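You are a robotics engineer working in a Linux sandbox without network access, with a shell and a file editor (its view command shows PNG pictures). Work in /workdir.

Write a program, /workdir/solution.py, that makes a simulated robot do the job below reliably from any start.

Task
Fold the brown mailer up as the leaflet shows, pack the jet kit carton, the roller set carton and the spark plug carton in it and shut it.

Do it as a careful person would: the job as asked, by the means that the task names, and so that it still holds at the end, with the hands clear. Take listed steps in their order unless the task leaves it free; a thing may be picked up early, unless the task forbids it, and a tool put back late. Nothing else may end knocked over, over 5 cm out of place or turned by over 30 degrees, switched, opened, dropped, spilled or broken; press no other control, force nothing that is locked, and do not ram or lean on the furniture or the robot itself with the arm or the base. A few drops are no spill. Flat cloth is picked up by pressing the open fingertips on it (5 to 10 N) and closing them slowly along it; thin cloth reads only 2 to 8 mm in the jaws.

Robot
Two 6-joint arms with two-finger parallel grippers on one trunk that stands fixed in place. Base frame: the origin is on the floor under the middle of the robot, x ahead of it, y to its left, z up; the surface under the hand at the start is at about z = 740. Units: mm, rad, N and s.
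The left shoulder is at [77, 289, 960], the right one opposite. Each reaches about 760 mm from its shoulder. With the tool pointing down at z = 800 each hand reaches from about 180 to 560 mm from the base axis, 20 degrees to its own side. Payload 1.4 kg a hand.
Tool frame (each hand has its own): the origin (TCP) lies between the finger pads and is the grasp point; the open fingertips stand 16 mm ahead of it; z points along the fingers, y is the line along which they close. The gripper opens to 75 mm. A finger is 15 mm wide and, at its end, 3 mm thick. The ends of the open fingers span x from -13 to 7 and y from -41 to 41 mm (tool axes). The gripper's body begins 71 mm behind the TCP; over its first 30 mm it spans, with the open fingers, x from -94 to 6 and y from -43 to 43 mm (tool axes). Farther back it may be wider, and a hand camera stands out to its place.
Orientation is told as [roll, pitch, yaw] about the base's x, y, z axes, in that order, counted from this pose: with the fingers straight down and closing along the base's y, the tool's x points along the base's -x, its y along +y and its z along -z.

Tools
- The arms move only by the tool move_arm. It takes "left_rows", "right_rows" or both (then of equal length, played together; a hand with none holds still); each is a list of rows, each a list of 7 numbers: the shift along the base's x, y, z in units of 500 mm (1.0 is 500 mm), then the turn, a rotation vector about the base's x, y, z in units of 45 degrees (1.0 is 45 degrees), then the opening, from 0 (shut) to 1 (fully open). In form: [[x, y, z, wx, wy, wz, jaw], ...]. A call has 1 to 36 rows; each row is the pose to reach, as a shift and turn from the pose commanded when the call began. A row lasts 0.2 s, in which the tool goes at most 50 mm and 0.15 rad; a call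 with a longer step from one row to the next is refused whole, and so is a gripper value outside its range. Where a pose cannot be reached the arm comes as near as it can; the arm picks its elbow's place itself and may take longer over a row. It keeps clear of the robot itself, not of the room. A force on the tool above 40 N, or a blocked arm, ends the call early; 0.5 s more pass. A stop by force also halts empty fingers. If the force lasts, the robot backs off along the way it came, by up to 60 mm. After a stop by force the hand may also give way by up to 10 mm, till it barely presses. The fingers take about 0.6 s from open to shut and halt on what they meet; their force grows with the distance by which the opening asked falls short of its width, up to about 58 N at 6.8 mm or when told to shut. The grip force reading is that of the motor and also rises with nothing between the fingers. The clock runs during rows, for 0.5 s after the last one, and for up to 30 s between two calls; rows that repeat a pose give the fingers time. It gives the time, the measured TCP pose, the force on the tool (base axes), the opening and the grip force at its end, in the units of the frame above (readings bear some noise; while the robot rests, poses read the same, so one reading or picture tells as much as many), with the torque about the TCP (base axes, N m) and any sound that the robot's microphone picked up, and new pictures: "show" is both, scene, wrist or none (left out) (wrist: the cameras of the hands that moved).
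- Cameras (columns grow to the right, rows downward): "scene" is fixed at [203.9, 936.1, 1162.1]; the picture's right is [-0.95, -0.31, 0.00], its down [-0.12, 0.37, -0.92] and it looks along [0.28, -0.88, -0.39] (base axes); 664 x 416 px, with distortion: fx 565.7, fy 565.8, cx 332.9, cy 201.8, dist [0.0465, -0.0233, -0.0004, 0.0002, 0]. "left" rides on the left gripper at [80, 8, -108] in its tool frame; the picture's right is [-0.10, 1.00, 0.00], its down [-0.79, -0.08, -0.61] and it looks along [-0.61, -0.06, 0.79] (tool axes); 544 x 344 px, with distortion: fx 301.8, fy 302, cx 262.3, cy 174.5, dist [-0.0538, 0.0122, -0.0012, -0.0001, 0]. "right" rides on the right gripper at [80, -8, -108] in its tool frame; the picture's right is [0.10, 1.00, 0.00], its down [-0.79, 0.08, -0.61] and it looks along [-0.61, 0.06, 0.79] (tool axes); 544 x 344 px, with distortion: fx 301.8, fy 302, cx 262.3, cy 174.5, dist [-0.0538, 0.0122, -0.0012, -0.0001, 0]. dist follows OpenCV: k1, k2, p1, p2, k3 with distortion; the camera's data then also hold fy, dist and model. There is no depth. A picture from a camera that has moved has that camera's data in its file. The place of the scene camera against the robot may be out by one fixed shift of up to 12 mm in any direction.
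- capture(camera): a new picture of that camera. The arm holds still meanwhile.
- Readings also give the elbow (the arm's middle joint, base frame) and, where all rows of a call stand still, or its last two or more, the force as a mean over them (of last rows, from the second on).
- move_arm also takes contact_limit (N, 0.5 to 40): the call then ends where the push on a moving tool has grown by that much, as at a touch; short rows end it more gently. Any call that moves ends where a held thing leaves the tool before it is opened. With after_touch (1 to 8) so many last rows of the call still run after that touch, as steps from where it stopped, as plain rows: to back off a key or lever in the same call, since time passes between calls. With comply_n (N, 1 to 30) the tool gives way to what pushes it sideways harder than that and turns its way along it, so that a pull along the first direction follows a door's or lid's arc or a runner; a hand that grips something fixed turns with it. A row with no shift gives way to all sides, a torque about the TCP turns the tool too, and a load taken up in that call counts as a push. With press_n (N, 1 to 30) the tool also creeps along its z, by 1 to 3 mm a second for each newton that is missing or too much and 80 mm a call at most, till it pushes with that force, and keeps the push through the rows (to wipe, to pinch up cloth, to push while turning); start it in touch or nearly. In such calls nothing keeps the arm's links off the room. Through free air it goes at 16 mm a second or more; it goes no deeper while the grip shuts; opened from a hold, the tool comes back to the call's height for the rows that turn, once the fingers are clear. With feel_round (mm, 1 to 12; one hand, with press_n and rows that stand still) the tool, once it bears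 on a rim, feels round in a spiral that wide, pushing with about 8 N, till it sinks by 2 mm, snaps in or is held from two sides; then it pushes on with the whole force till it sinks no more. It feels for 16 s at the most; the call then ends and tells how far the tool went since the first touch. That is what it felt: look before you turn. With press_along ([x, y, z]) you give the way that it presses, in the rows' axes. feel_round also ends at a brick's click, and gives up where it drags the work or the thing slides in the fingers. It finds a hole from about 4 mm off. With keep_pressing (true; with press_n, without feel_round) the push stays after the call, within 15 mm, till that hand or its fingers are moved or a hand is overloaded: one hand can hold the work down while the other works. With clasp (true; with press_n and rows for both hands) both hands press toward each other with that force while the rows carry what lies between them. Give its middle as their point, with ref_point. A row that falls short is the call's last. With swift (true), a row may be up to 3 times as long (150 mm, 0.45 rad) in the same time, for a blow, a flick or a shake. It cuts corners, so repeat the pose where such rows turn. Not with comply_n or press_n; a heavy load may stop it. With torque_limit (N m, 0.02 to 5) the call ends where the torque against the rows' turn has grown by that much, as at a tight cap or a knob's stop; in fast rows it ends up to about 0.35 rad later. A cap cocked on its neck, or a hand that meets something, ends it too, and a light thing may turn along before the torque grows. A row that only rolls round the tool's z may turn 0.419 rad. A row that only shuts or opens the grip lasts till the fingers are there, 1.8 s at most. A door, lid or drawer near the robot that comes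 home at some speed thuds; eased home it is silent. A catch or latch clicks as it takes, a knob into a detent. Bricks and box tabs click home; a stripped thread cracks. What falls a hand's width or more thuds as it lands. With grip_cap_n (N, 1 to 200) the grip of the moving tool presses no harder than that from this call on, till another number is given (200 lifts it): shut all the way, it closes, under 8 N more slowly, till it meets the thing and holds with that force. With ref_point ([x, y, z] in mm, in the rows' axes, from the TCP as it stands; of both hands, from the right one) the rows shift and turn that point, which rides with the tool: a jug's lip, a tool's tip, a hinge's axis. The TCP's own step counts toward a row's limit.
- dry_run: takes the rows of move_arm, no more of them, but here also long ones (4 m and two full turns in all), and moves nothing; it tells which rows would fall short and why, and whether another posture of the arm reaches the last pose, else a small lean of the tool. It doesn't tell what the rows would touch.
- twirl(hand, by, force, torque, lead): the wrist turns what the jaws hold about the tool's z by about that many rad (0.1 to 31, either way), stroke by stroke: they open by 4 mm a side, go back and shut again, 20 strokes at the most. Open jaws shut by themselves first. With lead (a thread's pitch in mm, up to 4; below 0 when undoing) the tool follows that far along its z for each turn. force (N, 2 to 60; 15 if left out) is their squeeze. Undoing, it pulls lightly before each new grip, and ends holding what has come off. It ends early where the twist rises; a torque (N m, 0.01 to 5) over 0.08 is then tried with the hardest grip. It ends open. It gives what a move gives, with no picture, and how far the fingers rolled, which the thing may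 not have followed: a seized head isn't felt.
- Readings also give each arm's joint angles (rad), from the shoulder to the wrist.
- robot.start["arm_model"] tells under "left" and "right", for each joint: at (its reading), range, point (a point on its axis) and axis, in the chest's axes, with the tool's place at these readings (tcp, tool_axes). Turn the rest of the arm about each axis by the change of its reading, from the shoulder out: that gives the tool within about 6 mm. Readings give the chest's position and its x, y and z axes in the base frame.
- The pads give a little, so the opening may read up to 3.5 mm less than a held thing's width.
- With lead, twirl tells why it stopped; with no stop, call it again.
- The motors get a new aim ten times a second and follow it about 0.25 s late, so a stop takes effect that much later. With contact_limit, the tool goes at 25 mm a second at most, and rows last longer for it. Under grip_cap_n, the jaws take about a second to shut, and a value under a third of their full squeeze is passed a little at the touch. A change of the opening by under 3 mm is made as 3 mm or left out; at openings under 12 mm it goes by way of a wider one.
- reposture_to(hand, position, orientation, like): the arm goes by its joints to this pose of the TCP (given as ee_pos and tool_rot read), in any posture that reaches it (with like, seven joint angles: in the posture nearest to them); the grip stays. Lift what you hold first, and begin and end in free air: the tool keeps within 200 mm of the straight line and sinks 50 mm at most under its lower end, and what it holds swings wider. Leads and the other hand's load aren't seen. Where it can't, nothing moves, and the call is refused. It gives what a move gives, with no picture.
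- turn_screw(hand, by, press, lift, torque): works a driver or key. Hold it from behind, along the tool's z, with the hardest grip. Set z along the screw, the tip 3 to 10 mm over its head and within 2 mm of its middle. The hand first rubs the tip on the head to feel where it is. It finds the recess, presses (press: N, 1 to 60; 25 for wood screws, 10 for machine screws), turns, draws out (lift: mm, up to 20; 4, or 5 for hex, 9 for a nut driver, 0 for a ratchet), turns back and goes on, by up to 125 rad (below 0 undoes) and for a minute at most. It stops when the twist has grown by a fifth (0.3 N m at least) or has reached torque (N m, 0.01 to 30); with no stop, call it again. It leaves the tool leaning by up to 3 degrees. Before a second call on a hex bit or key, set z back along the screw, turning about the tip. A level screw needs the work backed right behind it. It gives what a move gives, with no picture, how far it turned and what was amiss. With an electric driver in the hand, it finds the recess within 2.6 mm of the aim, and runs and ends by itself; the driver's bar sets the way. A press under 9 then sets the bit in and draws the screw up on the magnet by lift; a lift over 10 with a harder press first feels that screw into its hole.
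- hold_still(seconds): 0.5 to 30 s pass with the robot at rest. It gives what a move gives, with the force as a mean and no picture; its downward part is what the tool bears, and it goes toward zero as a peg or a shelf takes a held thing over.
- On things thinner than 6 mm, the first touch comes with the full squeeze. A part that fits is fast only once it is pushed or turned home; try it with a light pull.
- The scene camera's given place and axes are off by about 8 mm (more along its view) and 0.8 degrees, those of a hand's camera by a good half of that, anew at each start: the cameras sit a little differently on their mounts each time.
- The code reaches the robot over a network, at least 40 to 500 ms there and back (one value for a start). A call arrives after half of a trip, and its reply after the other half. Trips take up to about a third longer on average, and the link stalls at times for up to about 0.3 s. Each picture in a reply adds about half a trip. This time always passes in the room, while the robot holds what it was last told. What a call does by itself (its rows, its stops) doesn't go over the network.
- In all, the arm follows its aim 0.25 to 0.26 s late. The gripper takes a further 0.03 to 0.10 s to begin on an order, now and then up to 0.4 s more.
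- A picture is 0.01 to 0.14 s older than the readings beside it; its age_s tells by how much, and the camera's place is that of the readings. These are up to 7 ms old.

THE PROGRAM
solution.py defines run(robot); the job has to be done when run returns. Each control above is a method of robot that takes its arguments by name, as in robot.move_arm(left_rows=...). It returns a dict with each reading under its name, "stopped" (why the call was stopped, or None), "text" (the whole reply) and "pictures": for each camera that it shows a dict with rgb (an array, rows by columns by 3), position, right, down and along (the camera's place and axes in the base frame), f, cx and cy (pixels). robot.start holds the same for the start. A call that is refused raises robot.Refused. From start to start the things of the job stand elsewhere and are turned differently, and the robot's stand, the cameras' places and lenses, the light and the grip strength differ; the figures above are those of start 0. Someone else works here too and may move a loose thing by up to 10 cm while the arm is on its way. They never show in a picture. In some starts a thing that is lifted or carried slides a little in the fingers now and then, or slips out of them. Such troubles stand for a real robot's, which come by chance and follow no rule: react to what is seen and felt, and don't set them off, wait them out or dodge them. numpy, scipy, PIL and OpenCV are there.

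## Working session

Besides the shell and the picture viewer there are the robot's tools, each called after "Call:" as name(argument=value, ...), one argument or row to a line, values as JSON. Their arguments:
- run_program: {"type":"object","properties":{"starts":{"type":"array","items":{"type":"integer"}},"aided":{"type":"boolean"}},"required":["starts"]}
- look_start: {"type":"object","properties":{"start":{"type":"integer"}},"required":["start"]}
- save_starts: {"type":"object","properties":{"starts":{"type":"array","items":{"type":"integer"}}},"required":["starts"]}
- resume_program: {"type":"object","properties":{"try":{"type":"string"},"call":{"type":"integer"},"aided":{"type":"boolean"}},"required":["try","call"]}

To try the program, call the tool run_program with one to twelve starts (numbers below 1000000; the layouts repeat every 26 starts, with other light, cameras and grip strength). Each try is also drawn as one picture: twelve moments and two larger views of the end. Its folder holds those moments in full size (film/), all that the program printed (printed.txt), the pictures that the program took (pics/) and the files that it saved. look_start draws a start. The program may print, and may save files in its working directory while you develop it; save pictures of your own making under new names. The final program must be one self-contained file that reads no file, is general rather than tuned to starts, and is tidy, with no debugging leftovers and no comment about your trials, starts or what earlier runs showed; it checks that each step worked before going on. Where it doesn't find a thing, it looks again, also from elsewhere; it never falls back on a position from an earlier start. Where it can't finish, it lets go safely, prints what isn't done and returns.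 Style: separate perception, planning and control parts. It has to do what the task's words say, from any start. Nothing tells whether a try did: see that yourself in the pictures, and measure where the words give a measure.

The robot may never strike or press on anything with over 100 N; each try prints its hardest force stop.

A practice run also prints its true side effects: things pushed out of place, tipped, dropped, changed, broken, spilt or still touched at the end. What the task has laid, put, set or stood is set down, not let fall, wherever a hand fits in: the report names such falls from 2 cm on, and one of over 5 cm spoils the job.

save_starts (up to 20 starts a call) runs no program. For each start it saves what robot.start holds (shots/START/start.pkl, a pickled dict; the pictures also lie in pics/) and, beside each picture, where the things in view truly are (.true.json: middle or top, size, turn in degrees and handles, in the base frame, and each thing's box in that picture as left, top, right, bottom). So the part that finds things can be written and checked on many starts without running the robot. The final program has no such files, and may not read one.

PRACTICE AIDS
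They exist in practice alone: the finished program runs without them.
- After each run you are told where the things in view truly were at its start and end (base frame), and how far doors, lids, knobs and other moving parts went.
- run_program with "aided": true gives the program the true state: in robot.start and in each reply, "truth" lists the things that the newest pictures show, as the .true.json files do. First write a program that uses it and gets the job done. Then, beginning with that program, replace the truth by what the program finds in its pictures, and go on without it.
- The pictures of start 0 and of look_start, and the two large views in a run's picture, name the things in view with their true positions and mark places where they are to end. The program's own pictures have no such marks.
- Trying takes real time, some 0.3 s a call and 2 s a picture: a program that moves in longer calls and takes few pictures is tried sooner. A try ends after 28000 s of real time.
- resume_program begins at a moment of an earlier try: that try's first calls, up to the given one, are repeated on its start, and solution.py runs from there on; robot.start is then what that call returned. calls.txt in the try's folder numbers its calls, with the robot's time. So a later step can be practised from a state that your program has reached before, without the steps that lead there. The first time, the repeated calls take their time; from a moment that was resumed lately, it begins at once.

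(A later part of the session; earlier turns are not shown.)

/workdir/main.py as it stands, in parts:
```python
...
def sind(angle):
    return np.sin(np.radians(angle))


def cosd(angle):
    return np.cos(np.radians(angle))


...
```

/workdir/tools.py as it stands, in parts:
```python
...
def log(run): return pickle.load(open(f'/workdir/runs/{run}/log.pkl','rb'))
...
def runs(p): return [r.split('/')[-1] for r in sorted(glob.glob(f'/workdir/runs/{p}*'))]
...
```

```bash
cd /workdir; cat det.py mv.py tools.py; python3 det.py 057 8 10 | head -120
```

```text
"""python3 det.py RUNPREFIX [fromstep] : compact detail log"""
import sys,glob,re
first=int(sys.argv[2]) if len(sys.argv)>2 else 0; last=int(sys.argv[3]) if len(sys.argv)>3 else 99
for f in sorted(glob.glob(f'runs/{sys.argv[1]}*/detail.txt')):
    print('==',f.split('/')[1],end=''); prev={}; step=0
    for l in open(f):
        l=l.rstrip()
        if l.startswith('Traceback'): break
        if l.startswith('#'):
            step=int(l.split()[1]); o=f"\n#{step}@{l.split('call ')[1].split()[0]}"
        elif l.startswith(' look'):
            head,rest=l.split(')'); A=dict(re.findall(r'([a-z]+)(-?\d+)',rest))
            o=head[6:].replace(' (','(').replace(' t0','')+')'+' '.join(k+A.get(k,'0') for k in {**prev,**A} if abs(int(A.get(k,0))-int(prev.get(k,0)))>1); prev=A
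        elif l.startswith(' >'): o='['+re.sub(r'\(the readings.*|; the commanded.*|stopped in |the force on the tool passed its | hand','',l[3:])[:75]+']'
        else: o=re.sub(r'\s+',' ',l).replace("'left': ",'').replace("'right': ",'')
        if first<=step<=last: print(o,end=' ')
    print()
"""python3 mv.py RUN first last [panels] : moves in the mailer's frame: tip (lag) opening force"""
from tools import *
import harness as H
run=runs(sys.argv[1])[0]; L=log(run); a,b=map(int,sys.argv[2:4]); N=sys.argv[4].split(',') if len(sys.argv)>4 else []
hands=[h for h in HANDS if len(sys.argv)<6 or h[0] in sys.argv[5]]; f=lambda x:','.join('%d'%round(y) for y in x)
for m in L['moves']:
    if a<=m['call']<=b:
        K=[k for k in L['looks'] if k['calls'][-1]<m['call']]; pose=K[-1]['got'].pose if K else L['looks'][0]['prior'].pose; R=rot_z(pose[2]); t=m['things'].get('brown mailer')
        print(m['call'],m['at'].split(':')[-1],f([*t['centre'][:2],t['yaw']+90,t['tilt']]) if t else '',*['%s%.0f'%(H.SHORT[n],x) for n,x in m['A'].items() if H.SHORT[n] in N],
          *[f"|{f(unplace(pose,m['true'][h][0]))} ({f((m['true'][h][0]-m['goal'][h][0])@R)}) o{m['r'][h+'_opening']:.0f} F{f(np.array(m['r'][h+'_ft_force'])@R)}" for h in hands],m['r'].get('heard') or '')
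import sys,pickle,glob; sys.path.insert(0,'/workdir')
from main import *
import main as M
np.set_printoptions(precision=1,suppress=True,linewidth=200)
def log(run): return pickle.load(open(f'/workdir/runs/{run}/log.pkl','rb'))
def views(run):
    out=[]
    with open(f'/workdir/runs/{run}/views.pkl','rb') as f:
        while True:
            try: d=pickle.load(f)
            except EOFError: return out
            d['pic']['rgb']=cv2.imdecode(d['pic']['rgb'],1)
            if 'r' not in d: d['r']={**{h+'_joint angles':np.insert(d['joints'] if h==d['cam'] else d['q'][h],2,0) for h in HANDS},'left_opening':75,'right_opening':75}
            v=View(d['cam'],dict(d['r'],pictures={d['cam']:d['pic']})); v.d=d; out.append(v)
def runs(p): return [r.split('/')[-1] for r in sorted(glob.glob(f'/workdir/runs/{p}*'))]
def montage(ims,n,f='/workdir/tmp/a.png'):
    h=max(i.shape[0] for i in ims); w=max(i.shape[1] for i in ims); ims=[cv2.copyMakeBorder(i,0,h-i.shape[0],0,w-i.shape[1],0) for i in ims]
    ims+=[0*ims[0]]*(-len(ims)%n); cv2.imwrite(f,np.vstack([np.hstack(ims[i:i+n]) for i in range(0,len(ims),n)])[...,::-1])
def calviews(run):
    L=log(run); return L,[v.register(L['arms'],L['scene']) for v in views(run)]
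== 057_start54
#8@257 269(373 33 -2.5)row49 rwt8 [275 roll_side_wall:1566 row 2 (right): the held thing left the tool] [276 roll_side_wall:1566 row 1 (right): the held thing left the tool] [278 roll_side_wall:1566 row 2 (right): the held thing left the tool] pinch 200 9.5 289(376 36 -1.8)rfe90 rbe90 row90 rwt69 riw109 295(375 35 -2.4)bw83 lfe86 
#9@295 310(374 35 -2.3)rwt67 riw113 low50 [317 roll_side_wall:1566 row 2 (left): the held thing left the tool] pinch 200 9.5 327(375 33 -2.8)lfe88 low52 lwt41 liw67 
== 057_start60
#8@259 272(397 -32 -3.9)row47 rwt8 [278 roll_side_wall:1566 row 2 (right): the held thing left the tool] [280 roll_side_wall:1566 row 2 (right): the held thing left the tool] [282 roll_side_wall:1566 row 2 (right): the held thing left the tool] pinch 200 9.3 293(397 -29 -4.5)lbe92 rfe90 rbe90 row90 rwt79 riw100 299(396 -31 -5.1)bw83 
#9@299 [308 start_side_wall:1532 heard: click, click] 314(394 -29 -4.3)bw86 low49 lwt8 [319 roll_side_wall:1566 row 2 (left): the held thing left the tool] [321 roll_side_wall:1566 row 2 (left): the held thing left the tool] [323 roll_side_wall:1566 row 2 (left): the held thing left the tool] pinch 200 9.3 333(401 -32 -5.1)lfe89 lbe88 low90 lwt52 liw63 
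== 057_start64
#8@272 284(396 13 -3.0)row49 [289 roll_side_wall:1566 row 2 (right): the held thing left the tool] [291 roll_side_wall:1566 row 2 (right): the held thing left the tool] [293 roll_side_wall:1566 heard: click, click] [293 roll_side_wall:1566 row 2 (right): the held thing left the tool] pinch 10 9.9 click, click 300(399 17 -4.1)lbe92 rfe90 rbe90 row90 rwt82 riw98 306(400 16 -4.4) 
#9@306 321(400 13 -4.3)low49 lwt8 [327 roll_side_wall:1566 row 2 (left): the held thing left the tool] [329 roll_side_wall:1566 row 2 (left): the held thing left the tool] [331 roll_side_wall:1566 row 2 (left): the held thing left the tool] pinch 200 9.4 341(403 11 -4.4)lbe89 low90 lwt52 liw62 
== 057_start71
#8@268 280(405 44 -1.9)row48 [286 roll_side_wall:1566 row 2 (right): the held thing left the tool] [288 roll_side_wall:1566 row 2 (right): the held thing left the tool] [290 roll_side_wall:1566 heard: click, click] [290 roll_side_wall:1566 row 2 (right): the held thing left the tool] pinch 10 9.8 click, click 297(406 47 -2.7)lbe92 rbe90 row90 rwt82 riw98 303(406 47 -2.5) 
#9@303 318(406 47 -1.9)low50 lwt8 [323 roll_side_wall:1566 row 2 (left): the held thing left the tool] [325 roll_side_wall:1566 row 2 (left): the held thing left the tool] pinch 200 9.1 336(409 45 -2.8)lfe90 lbe90 low90 lwt69 liw110 341(409 45 -2.4) 
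#10@341 grip jet kit left 30 45.2 358(409 45 -2.5) 
== 057_start78
#8@255 267(404 31 -3.8)row50 rwt8 [274 roll_side_wall:1566 row 2 (right): the held thing left the tool] pinch 200 9.1 285(410 33 -2.8 t-0)rfe90 rbe90 row90 rwt69 riw110 291(410 32 -3.3)bw83 
#9@291 306(410 30 -3.0)low50 [312 roll_side_wall:1566 row 2 (left): the held thing left the tool] [314 roll_side_wall:1566 row 1 (left): the held thing left the tool] pinch 200 9.1 324(412 26 -3.7)lbe88 low52 lwt45 liw67 
== 057_start85
#8@243 255(399 4 -0.9)row50 [262 roll_side_wall:1566 row 2 (right): the held thing left the tool] pinch 200 9.1 272(398 7 -1.7)rfe90 rbe90 row90 rwt69 riw110 278(397 7 -2.2)bw83 
#9@278 294(395 5 -1.0)riw111 low47 [301 roll_side_wall:1566 row 2 (left): the held thing left the tool] [303 roll_side_wall:1566 row 2 (left): the held thing left the tool] pinch 200 8.9 313(397 3 -1.7)lbe87 low52 lwt46 liw66 
```

```bash
cd /workdir; for s in "64 286 296 row,rwt,riw,bw,fw r" "64 322 337 low,lwt,liw,bw,fw l" "78 268 281 row,rwt,riw,bw,fw r" "78 307 321 low,lwt,liw,bw,fw l" "71 319 333 low,lwt,liw,bw,fw l"; do set -- $s; echo == $1; python3 mv.py 057_start$1 $2 $3 $4 $5; done
```

```text
== 64
286 1560 394,10,-4,0 riw1 rwt1 row23 fw88 bw90 |-7,-249,26 (1,0,2) o0 F-2,0,2 
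287 1561 392,12,-5,0 riw36 rwt98 row90 fw88 |-5,-83,46 (3,3,7) o40 F-1,0,4 
288 1563 392,12,-5,0 riw60 rwt99 row90 fw88 bw90 |-1,-86,16 (7,7,6) o36 F-3,-3,2 
290 1566 395,12,-5,0 riw82 rwt85 row89 fw88 bw90 |-2,-90,15 (6,5,5) o28 F2,2,-1 
292 1566 396,14,-5,0 riw99 rwt73 row90 fw88 bw91 |0,-91,14 (8,7,4) o20 F-1,1,4 
294 1566 397,14,-5,0 riw99 rwt80 row90 fw88 bw91 |-5,-97,11 (3,3,1) o14 F1,1,-1 
295 1568 397,14,-5,0 riw99 rwt81 row90 fw88 bw91 |-6,-96,12 (2,2,2) o10 F0,-2,0 
296 1573 397,14,-5,0 riw98 rwt82 row90 bw91 |-31,-104,121 (-1,-4,-3) o30 F0,-2,-2 
== 64
322 1559 397,10,-5,0 fw88 bw90 lwt1 liw1 |-6,248,137 (2,-1,3) o0 F-3,-2,1 
323 1560 397,10,-5,0 fw88 low23 bw90 lwt1 liw1 |-8,248,27 (0,-1,2) o0 F0,-1,2 
325 1561 397,10,-5,0 fw88 low90 lwt99 liw33 |-3,83,48 (5,-3,8) o40 F-2,0,2 
326 1563 397,10,-5,0 fw88 low90 lwt99 liw58 |0,87,19 (8,-5,9) o36 F0,-1,3 
328 1566 398,9,-5,0 fw88 low90 lwt90 liw73 |1,90,18 (9,-5,8) o27 F-1,0,2 
330 1566 399,9,-5,0 fw88 low90 lwt74 liw98 |1,94,17 (9,-4,7) o20 F-1,1,3 
332 1566 401,8,-5,0 fw88 low90 lwt69 liw109 |2,97,17 (10,-3,7) o12 F2,1,3 
333 1568 401,8,-5,0 fw88 low90 lwt69 liw111 |3,97,18 (11,-1,8) o10 F-1,4,3 
334 1568 401,8,-5,0 fw88 low90 lwt69 liw111 |3,97,18 (11,-1,8) o10 F0,3,2 
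335 1568 401,8,-5,0 fw88 low90 lwt69 liw111 |3,97,18 (11,0,8) o10 F-1,5,4 
336 1568 401,8,-5,0 fw88 low90 lwt69 liw111 |2,97,18 (10,-1,8) o9 F-1,4,4 
337 1573 401,8,-5,0 fw88 lwt52 liw62 |-34,102,121 (-4,2,-3) o30 F1,1,-1 
== 78
268 1559 386,21,-5,0 fw88 rwt1 riw1 bw90 |-8,-250,133 (0,0,-2) o0 F3,-1,1 
269 1560 386,21,-5,0 fw88 rwt1 row23 riw1 bw90 |-9,-250,24 (-1,0,0) o0 F1,-1,2 
271 1561 385,23,-6,0 fw88 rwt98 row90 riw39 |-5,-82,46 (3,4,6) o38 F2,1,1 
272 1563 385,23,-6,0 fw88 rwt99 row90 riw61 bw90 |-1,-86,17 (7,6,7) o35 F-3,-3,2 
273 1566 385,23,-6,0 fw88 rwt86 row90 riw79 bw90 |-1,-88,17 (7,7,7) o27 F1,0,3 
275 1566 390,23,-4,0 fw88 rwt70 row90 riw107 bw90 |-6,-96,14 (2,1,4) o20 F0,0,0 
276 1566 390,22,-4,0 fw88 rwt69 row90 riw109 bw90 |-5,-96,14 (3,4,4) o14 F0,0,1 
277 1568 390,23,-4,0 fw88 rwt70 row90 riw110 bw90 |-6,-96,13 (2,1,3) o12 F-1,-2,2 
278 1568 390,23,-4,0 fw88 rwt70 row90 riw110 bw90 |-6,-96,13 (2,1,3) o12 F-1,-1,1 
279 1568 391,23,-4,0 fw88 rwt70 row90 riw110 bw90 |-6,-95,15 (2,3,5) o10 F-2,-3,3 
280 1568 391,24,-4,1 fw88 rwt70 row90 riw110 bw90 |-6,-94,16 (2,3,6) o9 F-3,-4,4 
281 1573 391,24,-4,0 rwt69 row90 riw110 bw90 |-32,-100,122 (-2,0,-2) o30 F1,0,-1 
== 78
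307 1559 391,20,-4,0 fw87 lwt1 bw83 liw1 |-8,251,138 (0,1,3) o0 F-3,-3,0 
308 1560 391,20,-4,0 fw87 low24 lwt1 bw83 liw1 |-9,251,27 (-1,1,3) o0 F0,-1,1 
309 1561 391,20,-5,0 fw87 low90 lwt79 liw56 |-6,84,48 (2,-2,9) o38 F-5,4,3 
310 1563 391,20,-5,0 fw87 low90 lwt82 liw76 |-2,88,18 (6,-4,8) o36 F0,0,2 
311 1566 391,20,-5,0 fw87 low90 lwt81 liw85 |-1,92,18 (7,-4,8) o28 F0,1,2 
313 1566 392,19,-5,0 fw87 low90 lwt72 liw100 |0,94,18 (8,-4,8) o19 F0,0,2 
315 1566 393,17,-5,0 fw87 low90 lwt69 liw110 |-2,95,16 (6,-5,6) o12 F1,0,2 
316 1568 393,16,-5,0 fw87 low90 lwt69 liw111 |-2,96,16 (6,-2,6) o11 F-2,3,4 
317 1568 393,16,-5,0 fw87 low90 lwt69 liw111 |-2,96,16 (6,-2,6) o11 F-1,3,2 
318 1568 393,16,-5,0 fw87 low90 lwt68 liw112 |-2,95,16 (6,-3,6) o10 F-2,5,4 
319 1568 393,16,-5,0 fw86 low90 lwt68 liw112 |-1,95,17 (7,-2,7) o9 F-1,4,4 
320 1573 393,16,-5,0 fw86 low52 lwt45 liw67 |-33,99,121 (-3,0,-3) o30 F0,1,-2 
321 1160 393,16,-5,0 fw86 bw83 |-91,115,275 (-3,-1,-2) o75 F-4,3,-3 
== 71
319 1559 411,50,-2,0 fw88 lwt1 bw88 liw1 |-9,250,135 (-1,0,1) o0 F4,2,-1 
320 1560 411,50,-2,0 fw88 low24 lwt1 bw88 liw1 |-7,251,26 (1,2,2) o0 F0,0,2 
321 1561 411,50,-2,0 fw88 low90 lwt100 liw35 |-5,85,48 (3,-2,9) o38 F2,0,2 
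322 1563 411,50,-2,0 fw88 low90 lwt99 liw59 |-1,90,19 (7,-3,9) o36 F-3,1,2 
324 1566 412,49,-2,0 fw88 low90 lwt88 liw76 |0,90,19 (8,-5,9) o27 F-3,2,5 
326 1566 414,49,-2,0 fw88 low90 lwt72 liw103 |-6,96,11 (2,-2,1) o20 F1,0,0 
327 1566 414,48,-3,0 fw88 low90 lwt69 liw109 |-5,98,11 (3,-2,1) o14 F0,0,2 
328 1568 414,48,-3,0 fw88 low90 lwt70 liw110 |-5,98,13 (3,0,3) o10 F-1,1,1 
329 1568 414,48,-3,0 fw88 low90 lwt70 liw110 |-5,98,13 (3,0,3) o10 F-1,2,0 
330 1568 414,48,-3,0 fw88 low90 lwt70 liw110 |-5,98,13 (3,0,3) o10 F-1,5,3 
331 1568 414,48,-3,0 fw88 low90 lwt70 liw110 |-5,98,12 (3,0,2) o9 F-1,5,4 
332 1573 414,48,-3,0 fw88 low90 lwt69 liw110 |-34,102,121 (-4,2,-3) o30 F3,0,0 
333 1160 414,48,-3,0 fw88 bw88 liw110 |-83,112,272 (0,1,-2) o74 F-2,1,-4 
```

```bash
cd /workdir; cat > tmp/tab.py <<'EOF'
from tools import *
for run in runs(sys.argv[1]):
    L=log(run)
    for side in ('right','left'):
        A={}; out=[]; last=None
        for m in L['moves']:
            A.update(m['A'])
            try: a,b,c=(A[f'{side} {n}'] for n in('outer wall','wall top','inner wall'))
            except KeyError: continue
            if a+b+c>255:
                v=103.3+73*cosd(a)+6.8*cosd(a+b)+72.2*cosd(a+b+c); z=1.5+73*sind(a)+6.8*sind(a+b)+72.2*sind(a+b+c)
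                s='%.1f/%.1f'%(v,z)
                if s!=last: out.append('%d:%s w%.0f o%.0f g%.0f%s'%(m['call'],s,b,m['r'][side+'_opening'],m['r'][side+'_grip_force'],'*' if m['r'].get('heard') else ''))
                last=s
        print(run[4:],side[0],' '.join(out[:int(sys.argv[2]) if len(sys.argv)>2 else 11]))
EOF
PYTHONPATH=. python3 tmp/tab.py 057; PYTHONPATH=. python3 tmp/tab.py 056 8
```

```text
Traceback (most recent call last):
  File "/workdir/tmp/tab.py", line 1, in <module>
    from tools import *
  File "/workdir/tools.py", line 2, in <module>
    from main import *
  File "/workdir/main.py", line 12, in <module>
    import cv2
ModuleNotFoundError: No module named 'cv2'
Traceback (most recent call last):
  File "/workdir/tmp/tab.py", line 1, in <module>
    from tools import *
  File "/workdir/tools.py", line 2, in <module>
    from main import *
  File "/workdir/main.py", line 12, in <module>
    import cv2
ModuleNotFoundError: No module named 'cv2'
```

```bash
cd /workdir; cp tmp/tab.py tab.py; python3 tab.py 057; python3 tab.py 056 8
```

```text
start54 r 279:86.9/5.0 w74 o20 g2 280:92.3/4.8 w69 o14 g6 281:92.5/4.8 w69 o14 g6 282:92.7/4.8 w69 o14 g6 283:97.0/4.5 w71 o10 g26 285:95.4/4.7 w69 o30 g0 286:95.3/4.7 w69 o75 g0 291:95.2/4.7 w69 o75 g0 298:97.0/4.9 w68 o8 g52 304:97.0/4.8 w68 o8 g52 306:97.0/4.9 w67 o8 g52
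start54 l 315:79.8/6.1 w74 o27 g1 316:88.4/4.9 w71 o19 g3 318:95.6/4.8 w69 o13 g2 319:96.9/4.9 w68 o10 g8 322:97.0/4.9 w67 o10 g52
start60 r 279:79.8/5.1 w84 o28 g1 281:87.4/4.9 w72 o19 g6 283:94.5/4.7 w69 o15 g0 284:97.0/4.1 w74 o10 g10 285:96.9/4.1 w74 o10 g9 287:97.0/4.2 w74 o9 g50 288:95.8/3.7 w78 o30 g0 289:95.5/3.7 w78 o75 g0 294:95.7/3.6 w79 o75 g0 302:97.0/3.6 w79 o9 g50 308:97.0/3.5 w80 o9 g50*
start60 l 320:78.8/5.1 w87 o28 g2 322:90.1/4.9 w71 o20 g0 324:95.1/4.8 w69 o12 g3 325:96.9/4.7 w69 o10 g9
start64 r 290:80.2/5.1 w85 o28 g1 292:86.5/4.9 w73 o20 g5 294:95.7/3.5 w80 o14 g0 295:96.9/3.3 w81 o10 g11 296:95.8/3.3 w82 o30 g0 309:97.1/3.2 w82 o9 g52 312:97.0/3.3 w82 o9 g52 314:96.9/3.2 w82 o9 g52 315:97.1/3.2 w82 o9 g52 326:96.9/3.2 w82 o9 g52 332:97.1/3.2 w82 o9 g52
start64 l 330:86.3/4.9 w74 o20 g2 332:94.3/4.8 w69 o12 g5 333:96.9/4.7 w69 o10 g10
start71 r 289:90.5/4.9 w71 o20 g0 291:96.5/3.3 w82 o14 g0 292:96.9/3.2 w82 o10 g11 293:95.8/3.3 w82 o30 g0 306:96.9/3.2 w82 o9 g52 307:97.1/3.2 w82 o9 g52 309:97.1/3.3 w82 o9 g52 311:97.1/3.2 w82 o9 g52 312:96.9/3.2 w82 o9 g52 328:97.1/3.2 w82 o9 g52 330:96.9/3.2 w82 o9 g52
start71 l 326:89.8/4.9 w72 o20 g0 327:93.5/4.8 w69 o14 g3 328:96.9/4.6 w70 o10 g10 332:95.4/4.7 w69 o30 g0 352:95.3/4.7 w69 o54 g0 396:95.2/4.7 w69 o3 g52 397:95.1/4.7 w69 o3 g52 399:94.9/4.7 w69 o3 g52 400:94.7/4.7 w69 o3 g52 402:94.5/4.8 w70 o3 g52 403:94.4/4.8 w70 o3 g52
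start78 r 273:77.6/5.1 w86 o27 g8 275:92.8/4.8 w70 o20 g0 276:93.8/4.8 w69 o14 g4 277:97.0/4.5 w70 o12 g7 278:96.9/4.5 w70 o12 g7 280:97.0/4.6 w70 o9 g56 281:95.6/4.7 w69 o30 g0 287:95.4/4.7 w69 o75 g0 294:97.0/4.7 w69 o8 g58 295:96.9/4.7 w69 o8 g59 297:97.0/4.8 w69 o8 g58
start78 l 311:78.5/5.8 w81 o28 g1 313:86.6/5.0 w72 o19 g4 315:95.2/4.7 w69 o12 g2 316:97.0/4.7 w69 o11 g10 318:97.0/4.8 w68 o10 g28 319:97.0/4.9 w68 o9 g56
start85 r 261:83.8/5.0 w76 o21 g9 263:92.0/4.9 w69 o14 g6 264:95.7/4.8 w69 o11 g8 266:97.0/4.5 w71 o10 g28 267:97.0/4.6 w70 o9 g55 268:95.4/4.7 w69 o30 g0 273:95.3/4.7 w69 o75 g0 281:96.9/4.7 w69 o8 g55 285:97.1/4.8 w68 o8 g55 286:97.0/4.8 w68 o8 g55 290:97.1/4.8 w69 o8 g55
start85 l 300:78.9/5.1 w83 o27 g3 302:87.3/4.9 w72 o19 g4 304:93.2/4.8 w69 o14 g2 305:96.9/4.7 w69 o10 g26 308:97.0/4.8 w68 o9 g55
start52 r 
start52 l 
start53 r 356:78.5/6.2 w77 o28 g0 357:97.1/4.7 w69 o9 g54
start53 l 
start59 r 
start59 l 
start64 r 
start64 l 
start67 r 
start67 l 
start73 r 
start73 l 
```

```bash
cd /workdir; python3 det.py 057_start71 10; cat src/85_pack.py
```

```text
== 057_start71
#10@341 grip jet kit left 30 45.2 358(409 45 -2.5) 
#11@358 grip roller set right 30 43.4 376(409 45 -2.4) 
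#12@376 grip spark plug right 30 23.6 393(409 45 -2.4) 
#13@393 409(408 45 -2.4)bw86 l-9 t68 
#14@409 427(409 45 -2.1)bw88 lw96 
#15@427 445(411 47 -0.9)l-8 liw106 rw26 [454 crease_wing:1741 the left forearm leant on something, up to 5 N] 463(415 50 0.6)t66 rw23 481(425 53 -1.4)lfe87 low53 lwt52 liw63 499(438 55 1.6)l-4 lbe95 low50 lwt49 liw69 
class Packer(Skill):
    """Moves cartons about the table and into the box."""

    GRIP_FORCE = 10

    def choose_grip(self, carton, pitches):
        """The cost, hand, yaw and pitch of the easiest grip."""
        options = []
        for name, arm in self.motion.arms.items():
            crossing = max(0, -SIGN[name] * unplace(self.world.mailer.pose, place(carton.pose, UP))[1]) / 40
            for rank, pitch in enumerate(pitches):
                cost, yaw = carton_grip(arm, self.world, carton, pitch)
                options.append((cost + crossing + 0.5 * rank, name, yaw, pitch))
        return min(options)

    def in_box(self, carton):
        u, v, _ = np.abs(unplace(self.world.mailer.pose, place(carton.pose, UP)))
        return u < 61 and v < 100

    def pick_up(self, name, pitches):
        """Takes a carton after a last close look at it; returns the hand and its pitch."""
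        scout, motion = self.scout, self.motion
        for _ in range(4):
            carton = self.world.cartons[name]
            _, hand, yaw, pitch = self.choose_grip(carton, pitches)
            grip = Way(place(carton.pose, vec(0, 0, carton.floor + 6)), grip_axes(yaw, pitch), FULL_GAP, 0 * UP)
            motion.swing({OTHER[hand]: parked(motion.arms[OTHER[hand]])})
            motion.hands[hand].use(FINGERTIP)
            motion.reach({hand: grip.shifted(0, 0, 100)})
            motion.move({hand: [grip.backed(10).shifted(0, 0, 40)]})
            seen = find_carton([scout.capture(hand)], scout.colours, name, carton.floor)
            if seen and np.abs(np.r_[seen.pose[:2] - carton.pose[:2], wrap(seen.pose[2] - yaw, 180)]).max() < 20:
                break
            motion.move({hand: [grip.shifted(0, 0, 100)]})
            self.world.cartons[name] = seen or scout.search_carton(name)
        else:
            raise Trouble(f"the {name} carton keeps moving")
        self.world.cartons[name] = seen
        width = seen.size[1]
        grip = Way(place(seen.pose, vec(0, 0, seen.floor + 6)), grip_axes(yaw + wrap(seen.pose[2] - yaw, 180), pitch),
                   min(width + 22, FULL_GAP), 0 * UP)
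        motion.move({hand: [grip.shifted(0, 0, 28), grip]}, step=14)
        motion.move({hand: [grip.opened(0)] * 4}, grip_cap_n=self.GRIP_FORCE)
        print("grip", name, hand, pitch, motion.opening(hand))
        if abs(motion.opening(hand) - width) > 6:
            raise Trouble(f"the hand missed the {name} carton")
        motion.move({hand: [grip.opened(0).shifted(0, 0, 30)]}, step=15, carrying=True)
        return hand, pitch

    def set_aside(self, name, keep_clear):
        """Moves a carton to a free, handy place."""
        scout, motion = self.scout, self.motion
        pitches = (30, 15, 45, 0, 55)
        others = [carton.footprint() for carton in self.world.cartons.values() if carton.name != name]
        hand = self.choose_grip(self.world.cartons[name], pitches)[1]
        spot = free_spot(motion.arms[hand], self.world, self.world.cartons[name], keep_clear + others)
        if spot is None:
            raise Trouble(f"there is no free place for the {name} carton")
        hand, pitch = self.pick_up(name, pitches)
        down = Way(place(spot.pose, vec(0, 0, 5)), grip_axes(spot.pose[2], pitch), 0, 0 * UP)
        motion.reach({hand: down.shifted(0, 0, 36)}, carrying=True)
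        motion.move({hand: [down, down.pushing(0, 0, -2)]}, step=8, carrying=True)
        free = down.opened(min(spot.size[1] + 20, FULL_GAP))
        motion.move({hand: [free] * 3 + [free.shifted(0, 0, 30), free.backed(10).shifted(0, 0, 45)]}, grip_cap_n=200)
        self.world.cartons[name] = spot
        self.world.cartons[name] = find_carton([scout.capture(hand)], scout.colours, name) or scout.search_carton(name)

    def pack(self, name):
        """Sets a carton down in the box and nudges it to its side."""
        pitches = (30, 35, 25)
        if self.choose_grip(self.world.cartons[name], pitches)[0] > 2.5:
            self.set_aside(name, [footprint(self.world.mailer.pose)])
        hand, pitch = self.pick_up(name, pitches)
        stance = self.stance(hand)
        width = self.world.cartons[name].size[1]
        slot = -SIGN[hand] * CARTONS[name].slot
        down = Way(vec(3, 36 * slot, CARD + 5), hand_axes(0, -pitch), 0)
        stance.reach(down._replace(at=vec(-15, -190, 45)), carrying=True)
        stance.move([down._replace(at=vec(-15, -175, 100)), down.shifted(-8, 0, 92), down.shifted(0, 0, 70)],
                    carrying=True)
        stance.move([down, down.pushing(0, 0, -2)], step=10, carrying=True)
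        free = down.opened(width + 8)
        stance.move([free] * 3, grip_cap_n=200)
        if slot:
            free = Way(down.at + vec(0, 19 * slot, 7), rot_x(12 * slot) @ down.axes, free.gap)
            stance.move([free.pushing(0, 0.5 * slot, 0), free.shifted(0, -4 * slot, 0)], step=4)
            free = free.shifted(0, -4 * slot, 0)
        stance.move([free.shifted(0, -5 * slot, 25), free.shifted(-15, -15 * slot, 110)], step=20)


def toward_lid(angle):
    """The direction of a panel that hangs on the upright back wall, folded by angle in all."""
    return vec(-sind(angle), 0, cosd(angle))


class LidCloser(Skill):
    """Creases the lid's tuck and wings and shuts the lid."""

    LID = 119.5

    def hinge(self, v):
        """A point on the lid's hinge."""
        return on_flap((61.5, v), -FRONT, 73.2, self.angle["back wall"])[0]

    def lid_lean(self):
        return self.angle["lid"] + self.angle["back wall"] - 90

    @staticmethod
    def on_front_wall(gap, height=50):
        return Way(vec(-61.5 - 0.035 * height, 62 + 0.4 * (height - 50), height), hand_axes(-90, 0, 22), gap)

    def grip_front_wall(self, stance):
        stance.reach(hold=self.on_front_wall(38, 125))
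        stance.move(hold=[self.on_front_wall(38)], step=20)
        stance.move(hold=[self.on_front_wall(0)] * 4 + [self.on_front_wall(0).pushing(0, 0, -14)])

    def release_front_wall(self, stance):
        stance.move(hold=[self.on_front_wall(0)] + [self.on_front_wall(38)] * 4 + [self.on_front_wall(38, 125)], step=20)
        stance.move(hold=[self.on_front_wall(38, 150).shifted(-10, 90, 0)])

    def crease_tuck(self, top):
        """Grips the tuck and turns it about its crease, leaning the lid back as it goes."""
        stance = self.stance("right")
        start = vec(self.lid_lean(), self.angle["tuck"])

        def on_tuck(lid, tuck, gap=0, force=0.0):
            at = self.hinge(-52) + self.LID * toward_lid(lid) + 30 * toward_lid(lid + tuck)
            return Way(at, rot_y(-lid - tuck) @ hand_axes(90, 0, -45), gap, -force * toward_lid(lid + 90))

        self.grip_front_wall(stance)
        stance.reach(on_tuck(*start, 45).backed(95))
        stance.move([on_tuck(*start, 45)], step=25)
        stance.move([on_tuck(*start)] * 3)
        stance.move([on_tuck(*state, 0, 2.8) for state in np.linspace(start, (-30, top), 24)])
        self.motion.pause(6)
        stance.move([on_tuck(*state) for state in np.linspace((-30, top), (-12, 70), 8)])
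        free = on_tuck(-12, 70, 38)
        stance.move([free] * 4 + [free.backed(100)])
        self.release_front_wall(stance)

    def crease_wing(self, side, top):
        """Swings a wing round the lid's edge with one finger and pinches it against the lid."""
        stance, z = self.stance(side), 120
        hinge = self.hinge(0)
        u = hinge[0] - (z - hinge[2]) * np.tan(np.radians(self.lid_lean()))
        axes = hand_axes(-90, 0, -42)

        def behind(angle):
            along, opening = vec(-sind(angle), -cosd(angle), 0), vec(cosd(angle), -sind(angle), 0)
            turned = rot_z(np.interp(angle, [0, 60], [15, 0])) @ axes
            at = (vec(u - np.interp(angle, [0, 15, 70, 110], [0, 10, 10, 0]), -92.3, z)
                  + np.interp(angle, [90, 135], [46, 38]) * along + np.interp(angle, [45, 90], [6, 2]) * opening)
            gap = np.interp(angle, [0, 90, 135], [20, 65, 40])
            return Way(at + turned[:, 1] * gap / 2, turned, gap,
                       -opening * np.interp(angle, [40, 100, 135], [3.5, 2.5, 1]))

        def astride(gap):
            return Way(vec(u + CARD / 2 - min(gap, 30) / 2, -55, z), axes, gap)

        self.grip_front_wall(stance)
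        ready = behind(0).relaxed().shifted(18, 0, 0)
        stance.reach(ready._replace(at=vec(-10, -200, 140)))
        stance.move([ready.shifted(0, -50, 0), ready])
        for first in (0, 45, 90):
            stance.move([behind(angle) for angle in np.linspace(first, first + 45, 7)], step=8)
        stance.move([astride(gap) for gap in np.linspace(36, 4.6 + 0.6 * (180 - top), 7)])
        self.motion.pause(6)
        free = astride(FULL_GAP)
        stance.move([astride(gap) for gap in (20, 30, 45, 60)] + [free] * 2)
        stance.move([free.shifted(0, -75, 10), free.shifted(-50, -140, 60)], step=20)
        self.release_front_wall(stance)

    def shut(self):
        """Leads the tuck down behind the front wall with one finger, then presses the lid with the other."""
        stance, hinge = self.stance("right"), self.hinge(-25)
        anchor = Way(vec(-10, 101, 75), hand_axes(0, -15, 28), 0)

        def on_tuck(lid, tuck):
            axes = rot_y(min(-3, 90 - lid - tuck / 2)) @ hand_axes(90, 0, -30)
            tuck_folding, lid_folding = toward_lid(lid + tuck + 90), toward_lid(lid + 90)
            at = hinge + self.LID * toward_lid(lid) + 40 * toward_lid(lid + tuck) - 2 * tuck_folding
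            gap = ((at - hinge) @ lid_folding + CARD / 2) / (axes[:, 1] @ lid_folding)
            gap = np.clip(gap + np.interp(lid, [30, 60], [25, 6]), 0, FULL_GAP)
            tuck_force = 4 * np.clip((tuck - 59) / 42, 0, 1)
            lid_force = max(0, 170 - tuck_force * (40 + self.LID * cosd(tuck))) / 85 * (lid > 10)
            return Way(at - axes[:, 1] * gap / 2, axes, gap, tuck_force * tuck_folding + lid_force * lid_folding)

        def on_lid(lid, force):
            axes = rot_y(-12) @ hand_axes(90, 0, -30)
            return Way(hinge + radius * toward_lid(lid) + axes[:, 1] * 32, axes, 64, force * toward_lid(lid + 90))

        states = [(self.lid_lean(), self.angle["tuck"])]
        states += [state for state in ((12, 85), (30, 100), (48, 112), (62, 112), (72, 106))
                   if state[0] > min(states[0][0] + 5, 60)]
        path = [on_tuck(*state) for a, b in zip(states, states[1:]) for state in np.linspace(a, b, 7)[1:]]
        radius = np.linalg.norm(path[-1].at - path[-1].axes[:, 1] * path[-1].gap / 2 - hinge)
        ready = on_tuck(*states[0]).relaxed().opened(64)
        stance.reach(ready.shifted(-20, -110, 40), anchor.shifted(-20, 40, 55))
        self.press(stance, anchor, 15)
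        stance.move([ready.shifted(0, -70, 40), ready.shifted(0, 0, 30)])
        stance.sweep(path, stride=2)
        stance.sweep([on_lid(lid, 2.5) for lid in np.linspace(72, 88, 6)], stride=1)
        stance.move([on_lid(90, 4)] * 3 + [on_lid(90, 8)] * 2, step=6)
        self.motion.pause(6)
        stance.move([on_lid(90, 0), on_lid(90, 0).shifted(-20, -40, 110)], step=10)
        self.unpress(stance, anchor)
```

```bash
cd /workdir; python3 mv.py 057_start71 410 421 lw,l,bw l;  python3 mv.py 057_start71 428 440 rw,l,bw r; python3 - <<'EOF'
from tools import *
for run in runs('057'):
    L=log(run); o=[];last=None
    for k in L['looks']:
        if k['step']!=last: o.append(None)
        o[-1]='%.0f,%.0f,%.0f'%tuple(k['got'].pose); last=k['step']
    print(run[9:],' '.join(o))
EOF
sed -n '/^BEST_POSE/,/^def easy_axes/p' src/50_plan.py
```

```text
410 1688 414,48,-2,0 bw86 l-9 |-83,112,270 (0,2,-4) o75 F0,0,-1 
411 1689 414,48,-2,0 bw86 l-9 |-83,112,270 (0,2,-4) o75 F1,0,0 
412 1690 415,48,-2,0 bw86 l-9 |-83,112,270 (0,2,-4) o75 F0,0,0 
413 1737 415,48,-2,0 bw86 lw-0 |-11,200,139 (-1,0,-1) o20 F-3,-2,1 
414 1738 415,48,-2,0 bw86 lw-0 l-9 |108,137,121 (-3,2,1) o20 F-10,-1,0 
415 1740 414,49,-2,1 lw40 |53,127,117 (-7,0,-3) o43 F5,3,-1 
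416 1740 414,49,-2,0 lw94 l-7 |55,93,120 (-4,-1,0) o65 F4,3,-2 
417 1740 414,48,-2,0 lw132 l-11 |67,71,121 (-1,4,1) o40 F-6,2,1 
418 1741 414,48,-2,0 lw167 l-5 |66,60,117 (-5,5,-3) o13 F-4,0,-1 
420 1744 414,48,-2,0 lw125 l-8 |61,58,116 (-2,3,-4) o75 F0,2,0 
421 1745 414,48,-2,0 bw88 lw96 l-10 |14,196,177 (1,1,-3) o75 F3,1,-2 
428 1688 414,48,-2,0 bw88 l-10 |-90,-117,274 (0,-3,-3) o75 F0,-1,0 
429 1689 414,48,-2,0 bw88 l-10 |-90,-117,274 (0,-3,-3) o75 F-1,0,0 
430 1690 414,48,-2,0 bw88 l-10 |-90,-117,274 (0,-3,-3) o75 F-1,-1,0 
431 1737 414,48,-2,0 rw-0 bw88 |-9,-202,140 (1,-2,0) o20 F5,-1,-1 
432 1738 414,48,-2,0 rw-0 bw88 |110,-140,121 (1,-4,1) o20 F1,0,0 
433 1740 414,48,-2,0 rw54 |52,-125,119 (-5,3,-1) o42 F4,-1,-1 
434 1740 414,48,-2,0 rw25 l-8 |54,-88,126 (-2,7,6) o65 F-5,-1,0 
435 1740 415,49,-2,0 rw26 l-10 |71,-74,125 (5,-7,5) o40 F-4,-4,2 
436 1741 417,51,0,0 rw9 l-8 |78,-70,125 (10,-15,5) o14 F-2,-5,4 
438 1744 418,51,0,0 rw33 l-8 |70,-61,130 (9,-6,10) o75 F1,-2,4 
439 1745 417,51,0,0 rw26 bw88 l-8 |14,-198,176 (3,-3,-4) o75 F3,1,0 
440 1693 417,51,-1,0 rw26 l-8 |14,-197,176 (3,-2,-4) o75 F2,0,-1 
54 371,37,-2 372,36,-3 372,36,-3 372,36,-3 374,36,-3 375,32,-3 374,32,-3 375,35,-2 375,33,-3
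60 390,-30,-3 391,-32,-3 391,-32,-3 391,-32,-3 396,-30,-3 399,-33,-3 399,-34,-3 396,-31,-5 401,-32,-5
64 391,16,-3 392,17,-3 392,16,-3 392,17,-3 395,17,-3 397,13,-3 396,13,-3 400,16,-4 403,11,-4
71 394,44,0 396,45,-1 396,45,-1 396,45,-1 398,46,-0 400,44,-0 404,43,-2 406,47,-3 409,45,-2 409,45,-3 409,45,-2 409,45,-2 408,45,-2 409,45,-2 438,55,2
78 393,31,-3 395,32,-3 395,32,-3 395,32,-3 398,33,-3 400,31,-3 403,31,-4 410,32,-3 412,26,-4
85 392,3,-1 393,4,-1 393,4,-1 394,4,-1 395,6,-1 398,4,-1 397,5,-1 397,7,-2 397,3,-2
BEST_POSE = vec(386, 0, 0)


def working_area(pose):
    """Polygons that the blank and the fingertips need free while it is folded."""
    strips = [mirrored([(-30, 295), (30, 295)]), mirrored([(85, 205), (145, 205)]), mirrored([(-165, 110), (0, 110)])]
    return [place(pose, at_height(polygon, 0)) for polygon in (OUTLINE, *strips)]


def swept_area(start, end):
    return [footprint(pose) for pose in np.linspace(start, end, 12)] + working_area(end)


def working_pose(table, cartons):
    """A pose of the blank near the one that suits the arms best, on the table and clear of what stands there."""
    rim = at_height(border_samples(OUTLINE, 30.0)[0], 0)
    wrists = np.array([(u, v, 0) for u in (-100, 0, 60) for v in (-430, 430)])
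    front_corners = np.array([(-61.5, -100, 0), (-61.5, 100, 0)])
    carton_corners = np.vstack([carton.footprint() for carton in cartons])

    def cost(pose):
        near = np.abs(unplace(pose, carton_corners))
        return (np.sum(((pose - BEST_POSE) / vec(12, 40, 6)) ** 2)
                + (max(0, 15 - table.read(table.room, place(pose, rim)).min()) / 1.5) ** 2
                + (max(0, 30 - table.read(table.room, place(pose, wrists)).min()) / 8) ** 2
                + (max(0, 15 - table.depth(place(pose, front_corners)).mean()) / 4) ** 2
                + min(2, (max(0, 10 - table.depth(place(pose, vec(-140, -60, 0)))) / 10) ** 2)
                + 1.5 * ((near[:, 0] < 80) & (near[:, 1] < 310)).reshape(-1, 4).any(1).sum())

    pose = BEST_POSE
    for step in (vec(25, 60, 8), vec(6, 15, 2)):
        pose = min(pose + step * cuboid(*[range(-4, 5)] * 3), key=cost)
    return pose


def easy_axes(arm, point):
```

```bash
cd /workdir; cat mock.py mockall.sh ed.py build.py
```

```text
"""kinematics-only stand-in that draws a flat blank and the cartons, fakes the folds and checks clearances: python3 mock.py START [UPTO]"""
import sys,pickle,os,json,copy
sys.path.insert(0,'/workdir')
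import harness as H
from main import *
import main as M; del print
from scipy.spatial import ConvexHull,cKDTree
_S={}
def handpts(gap,h):
    k=(round(gap/5)*5,h)
    if k not in _S:
        cy=8*SIGN[h]; out=[]; rg=np.random.default_rng(0)
        for P in hand_shape(k[0])+[cuboid((-78,-10),(-34,34),(-101,-215)),cuboid((-10,85),(cy-6,cy+6),(-117,-128)),cuboid((72,102),(cy-14,cy+14),(-105,-136))]:
            out+=list(P)
            for t in ConvexHull(P).simplices:
                a,b,c=P[t]; out+=list(rg.dirichlet([.5]*3,int(np.linalg.norm(np.cross(b-a,c-a))/120))@P[t])
        _S[k]=np.array(out)
    return _S[k]
EQ={n:ConvexHull(p.shape).equations for n,p in PANELS.items()}
class Mock:
    class Refused(Exception): pass
    def __init__(s,n):
        s.start=pickle.load(open(f'shots/{n}/start.pkl','rb')); s.r=dict(s.start); s.A={h:Arm(s.start,h) for h in HANDS}; s.c={h:a.read_pose(s.start) for h,a in s.A.items()}; s.n=0
        for a in s.A.values(): a.MARGIN=(0,0)
        T={t['name']:t for c in('scene','left','right') for t in json.load(open(f'shots/{n}/pics/000_{c}.true.json'))['things']}
        T.setdefault('spark plug carton',dict(centre=[330,-330],yaw=20)); T.setdefault('jet kit carton',dict(centre=[330,450],yaw=70)); m=T['brown mailer']; s.m=Mailer(vec(*m['centre'][:2],wrap(m['yaw']+90)))
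        s.C={k:Carton(k,vec(*T[k+' carton']['centre'][:2],T[k+' carton']['yaw']),v.size,0.) for k,v in CARTONS.items()}; s.held={}; s.warn={}
        s.start['truth']=s.truth(); s.start['pictures']={c:s.capture(c)['pictures'][c] for c in CAMERAS}
    def truth(s):
        F=s.m.frames()
        return [dict(name='brown mailer',centre=[*s.m.pose[:2],741],yaw=s.m.pose[2]-90,tilt=s.m.tilt)]+[dict(name=n,now=a,pivot=F[n][0]@vec(*H.pivot(n),1.5)+F[n][1]) for n,a in s.m.angle.items() if n!='base']
    def note(s,what,d):
        k=(H.where(),what); s.warn[k]=min(s.warn.get(k,99),round(d))
    def check(s,q,gap,moving):
        free=any(f.name=='swing' for f in H.traceback.extract_stack()); X={}
        for h,a in s.A.items():
            p,R=a.forward(q[h]); L=handpts(gap[h],h); X[h]=L@R.T+p
            if h not in moving: continue
            if a.trunk_clearance(q[h])<40: s.note(h[0]+' trunk',a.trunk_clearance(q[h]))
            Y=X[h] if free else X[h][L[:,2]<-25]
            if free and Y[:,2].min()<TABLE+15: s.note(h[0]+' table',Y[:,2].min()-TABLE)
            if free:
                for n,(Q,t) in s.m.frames().items():
                    x=(Y-t)@Q; d=np.hypot(np.maximum((x[:,:2]@EQ[n][:,:2].T+EQ[n][:,2]).max(1),0),x[:,2]-1.5).min()-1.5
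                    if d<12: s.note(h[0]+' '+n,d)
        d=arm_clearance(s.A["left"],q["left"],s.A["right"],q["right"])
        if d<12: s.note('arms',d)
    def move_arm(s,left_rows=None,right_rows=None,**kw):
        r=dict(s.r); r['text']=''; r['stopped']=None; s.n+=1; R_={h:w for h,w in(('left',left_rows),('right',right_rows)) if w}
        assert len({len(w) for w in R_.values()})==1; N=len(left_rows or right_rows); assert 1<=N<=36
        q={h:s.A[h].joints(r) for h in HANDS}; gap={h:r[h+'_opening'] for h in HANDS}; c0=dict(s.c)
        for i in range(N):
            for h,rows in R_.items():
                w=rows[i]; p=c0[h][0]+500*np.array(w[:3]); R=rot(np.array(w[3:6])*np.pi/4)@c0[h][1]
                assert np.linalg.norm(p-s.c[h][0])<=50 and np.linalg.norm(rotvec(R@s.c[h][1].T))<=.15 and 0<=w[6]<=1
                q[h],e=s.A[h].inverse(p,R,np.zeros(3),q[h]); s.c[h]=(p,R); gap[h]=75*w[6]
                if e>3: s.note(h[0]+' ROBOT-IK',-e)
            if i%2 or i==N-1: s.check(q,gap,R_)
        for h in R_:
            p,R=s.c[h]; r[h+'_ee_pos']=p; r[h+'_tool_rot']=Rotation.from_matrix(R@DOWNWARD).as_euler('xyz'); r[h+'_joint angles']=np.insert(q[h],2,0); tip=p+16*R[:,2]
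            for k,c in s.C.items():
                if h not in s.held and gap[h]<1 and 'grip_cap_n' in kw and np.linalg.norm(tip-place(c.pose,6*UP))<15: s.held[h]=k
            if h in s.held:
                c=s.C[s.held[h]]; s.C[c.name]=c._replace(pose=vec(*tip[:2],np.degrees(np.arctan2(R[1,1],R[0,1]))-90))
                if gap[h]>c.size[1]: del s.held[h]
                else: gap[h]=c.size[1]-1
            r[h+'_opening']=max(gap[h],2)
        r['time']+=.8+.2*N; r['truth']=s.truth(); s.r=r; return r
    def capture(s,camera):
        p=dict(s.start['pictures'][camera]); v=View(camera,dict(s.r,pictures={camera:p}))
        if camera!='scene': v.eye,v.axes=s.A[camera].camera(s.A[camera].joints(s.r))
        im=np.full_like(p['rgb'],40)
        def fill(P,col,hull=False):
            P=np.vstack([np.linspace(a,b,8) for a,b in zip(P,np.roll(P,-1,0))]); P=P[(P-v.eye)@v.axes[:,2]>10]
            if len(P)>2: x=(np.clip(v.project(P)[0],-3000,3000)*16).astype('i4'); cv2.fillPoly(im,[cv2.convexHull(x) if hull else x],col,cv2.LINE_AA,4)
        px=np.mgrid[0:im.shape[1]:4,0:im.shape[0]:4].T; G=v.on_plane(px,TABLE).reshape(px.shape[:2]+(3,))
        im[cv2.resize(((G[...,:2]@s.edge[:2]>s.edge[2])&(np.abs(G[...,:2]).max(-1)<900)).astype('u1'),im.shape[1::-1])>0]=110
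        fill(place(s.m.pose,at_height(OUTLINE,3)),(170,140,100))
        for c,col in zip(s.C.values(),[(70,125,80),(50,85,170),(200,170,30)]): fill(c.corners(),col,True)
        p['rgb']=im; return dict(s.r,pictures={camera:p},truth=s.truth(),text='')
    def hold_still(s,seconds): s.r['time']+=seconds; return s.r
    edge=vec(1,0,190)
def fake(cls,name,f):
    @H.patch(cls,name)
    def _(old,self,*a,**k):
        r=old(self,*a,**k); x=f(*a)
        if x: m.m.angle.update(x); A=m.m.angle; m.m.tilt=A['back wall']*(A['back wall']<35)
        return r
@H.patch(Hand,'follow')
def _(old,s,ways,step):
    rows=[]
    for w in ways:
        rows+=old(s,[w],step)
        if s.miss>2: m.note(s.arm.name[0]+' ik',-s.miss)
    return rows
fake(WallFolder,'slide_blank',lambda *a:setattr(m.m,'pose',H.OPT['job'].world.mailer.pose.copy()))
fake(WallFolder,'start_front_wall',lambda:{'front wall':50,'back wall':13})
fake(WallFolder,'crease_front_wall',lambda t:{'front wall':87})
fake(WallFolder,'crease_back_ear',lambda s,t:{s+' back ear':90})
fake(WallFolder,'crease_front_ear',lambda s,t:{s+' front ear':85})
fake(WallFolder,'turn_back_wall',lambda:{'back wall':min(88,m.m.angle['back wall']+61)})
fake(WallFolder,'trim_back_wall',lambda c:{'back wall':30 if c<-20 else 88})
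fake(WallFolder,'start_side_wall',lambda s:{s+' outer wall':25})
fake(WallFolder,'roll_side_wall',lambda s:{s+' outer wall':90,s+' wall top':90,s+' inner wall':90})
fake(LidCloser,'crease_tuck',lambda t:{'tuck':59})
fake(LidCloser,'crease_wing',lambda s,t:{s+' wing':95})
fake(LidCloser,'shut',lambda:{'tuck':89,'lid':91})
if __name__=='__main__':
    n=int(sys.argv[1]); Mock.edge={5:vec(.87,-.5,270),10:vec(.76,-.65,310),23:vec(.85,.52,150)}.get(n,Mock.edge)
    m=Mock(n); os.makedirs(f'tmp/m{n}',exist_ok=True); os.chdir(f'tmp/m{n}'); os.system('rm -f *')
    H.drive(m,aided=True,upto=int(sys.argv[2]) if len(sys.argv)>2 else 99); os.system('rm -f *.pkl')
    by={}
    for (w,what),d in m.warn.items(): by.setdefault(w,[]).append(f'{what} {d}')
    for w,x in by.items(): print(' ',w,'; '.join(x))
python3 build.py; for n in "$@"; do echo $n; done | xargs -P2 -I{} sh -c 'python3 mock.py {} > tmp/mock{}.txt 2>&1'; for n in "$@"; do echo "== $n $(grep '^cal' tmp/m$n/detail.txt | tail -1 | cut -d']' -f1| cut -c5-) g$(grep -c '^grip' tmp/m$n/detail.txt)" $(cat tmp/mock$n.txt | grep -v "^t \|${SKIP:-xxx}" | cut -c1-200); done | cut -c1-500
def sub(f,a,b,n=1):
    import glob
    f=glob.glob(f'/workdir/src/{f}*')[0] if f[:2].isdigit() else f
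    s=open(f).read(); assert a in s,(f,a); assert n==0 or s.count(a)==1,('ambiguous',f,a); open(f,'w').write(s.replace(a,b))
def cut(f,a,b,new):
    """replace from the start of a up to (not including) b"""
    import glob
    f=glob.glob(f'/workdir/src/{f}*')[0] if f[:2].isdigit() else f
    s=open(f).read(); i=s.index(a); j=s.index(b,i+1) if b else len(s); open(f,'w').write(s[:i]+new+s[j:])
import glob
open('main.py','w').write(''.join(open(f).read() for f in sorted(glob.glob('src/*.py'))).rstrip()+'\n')
```

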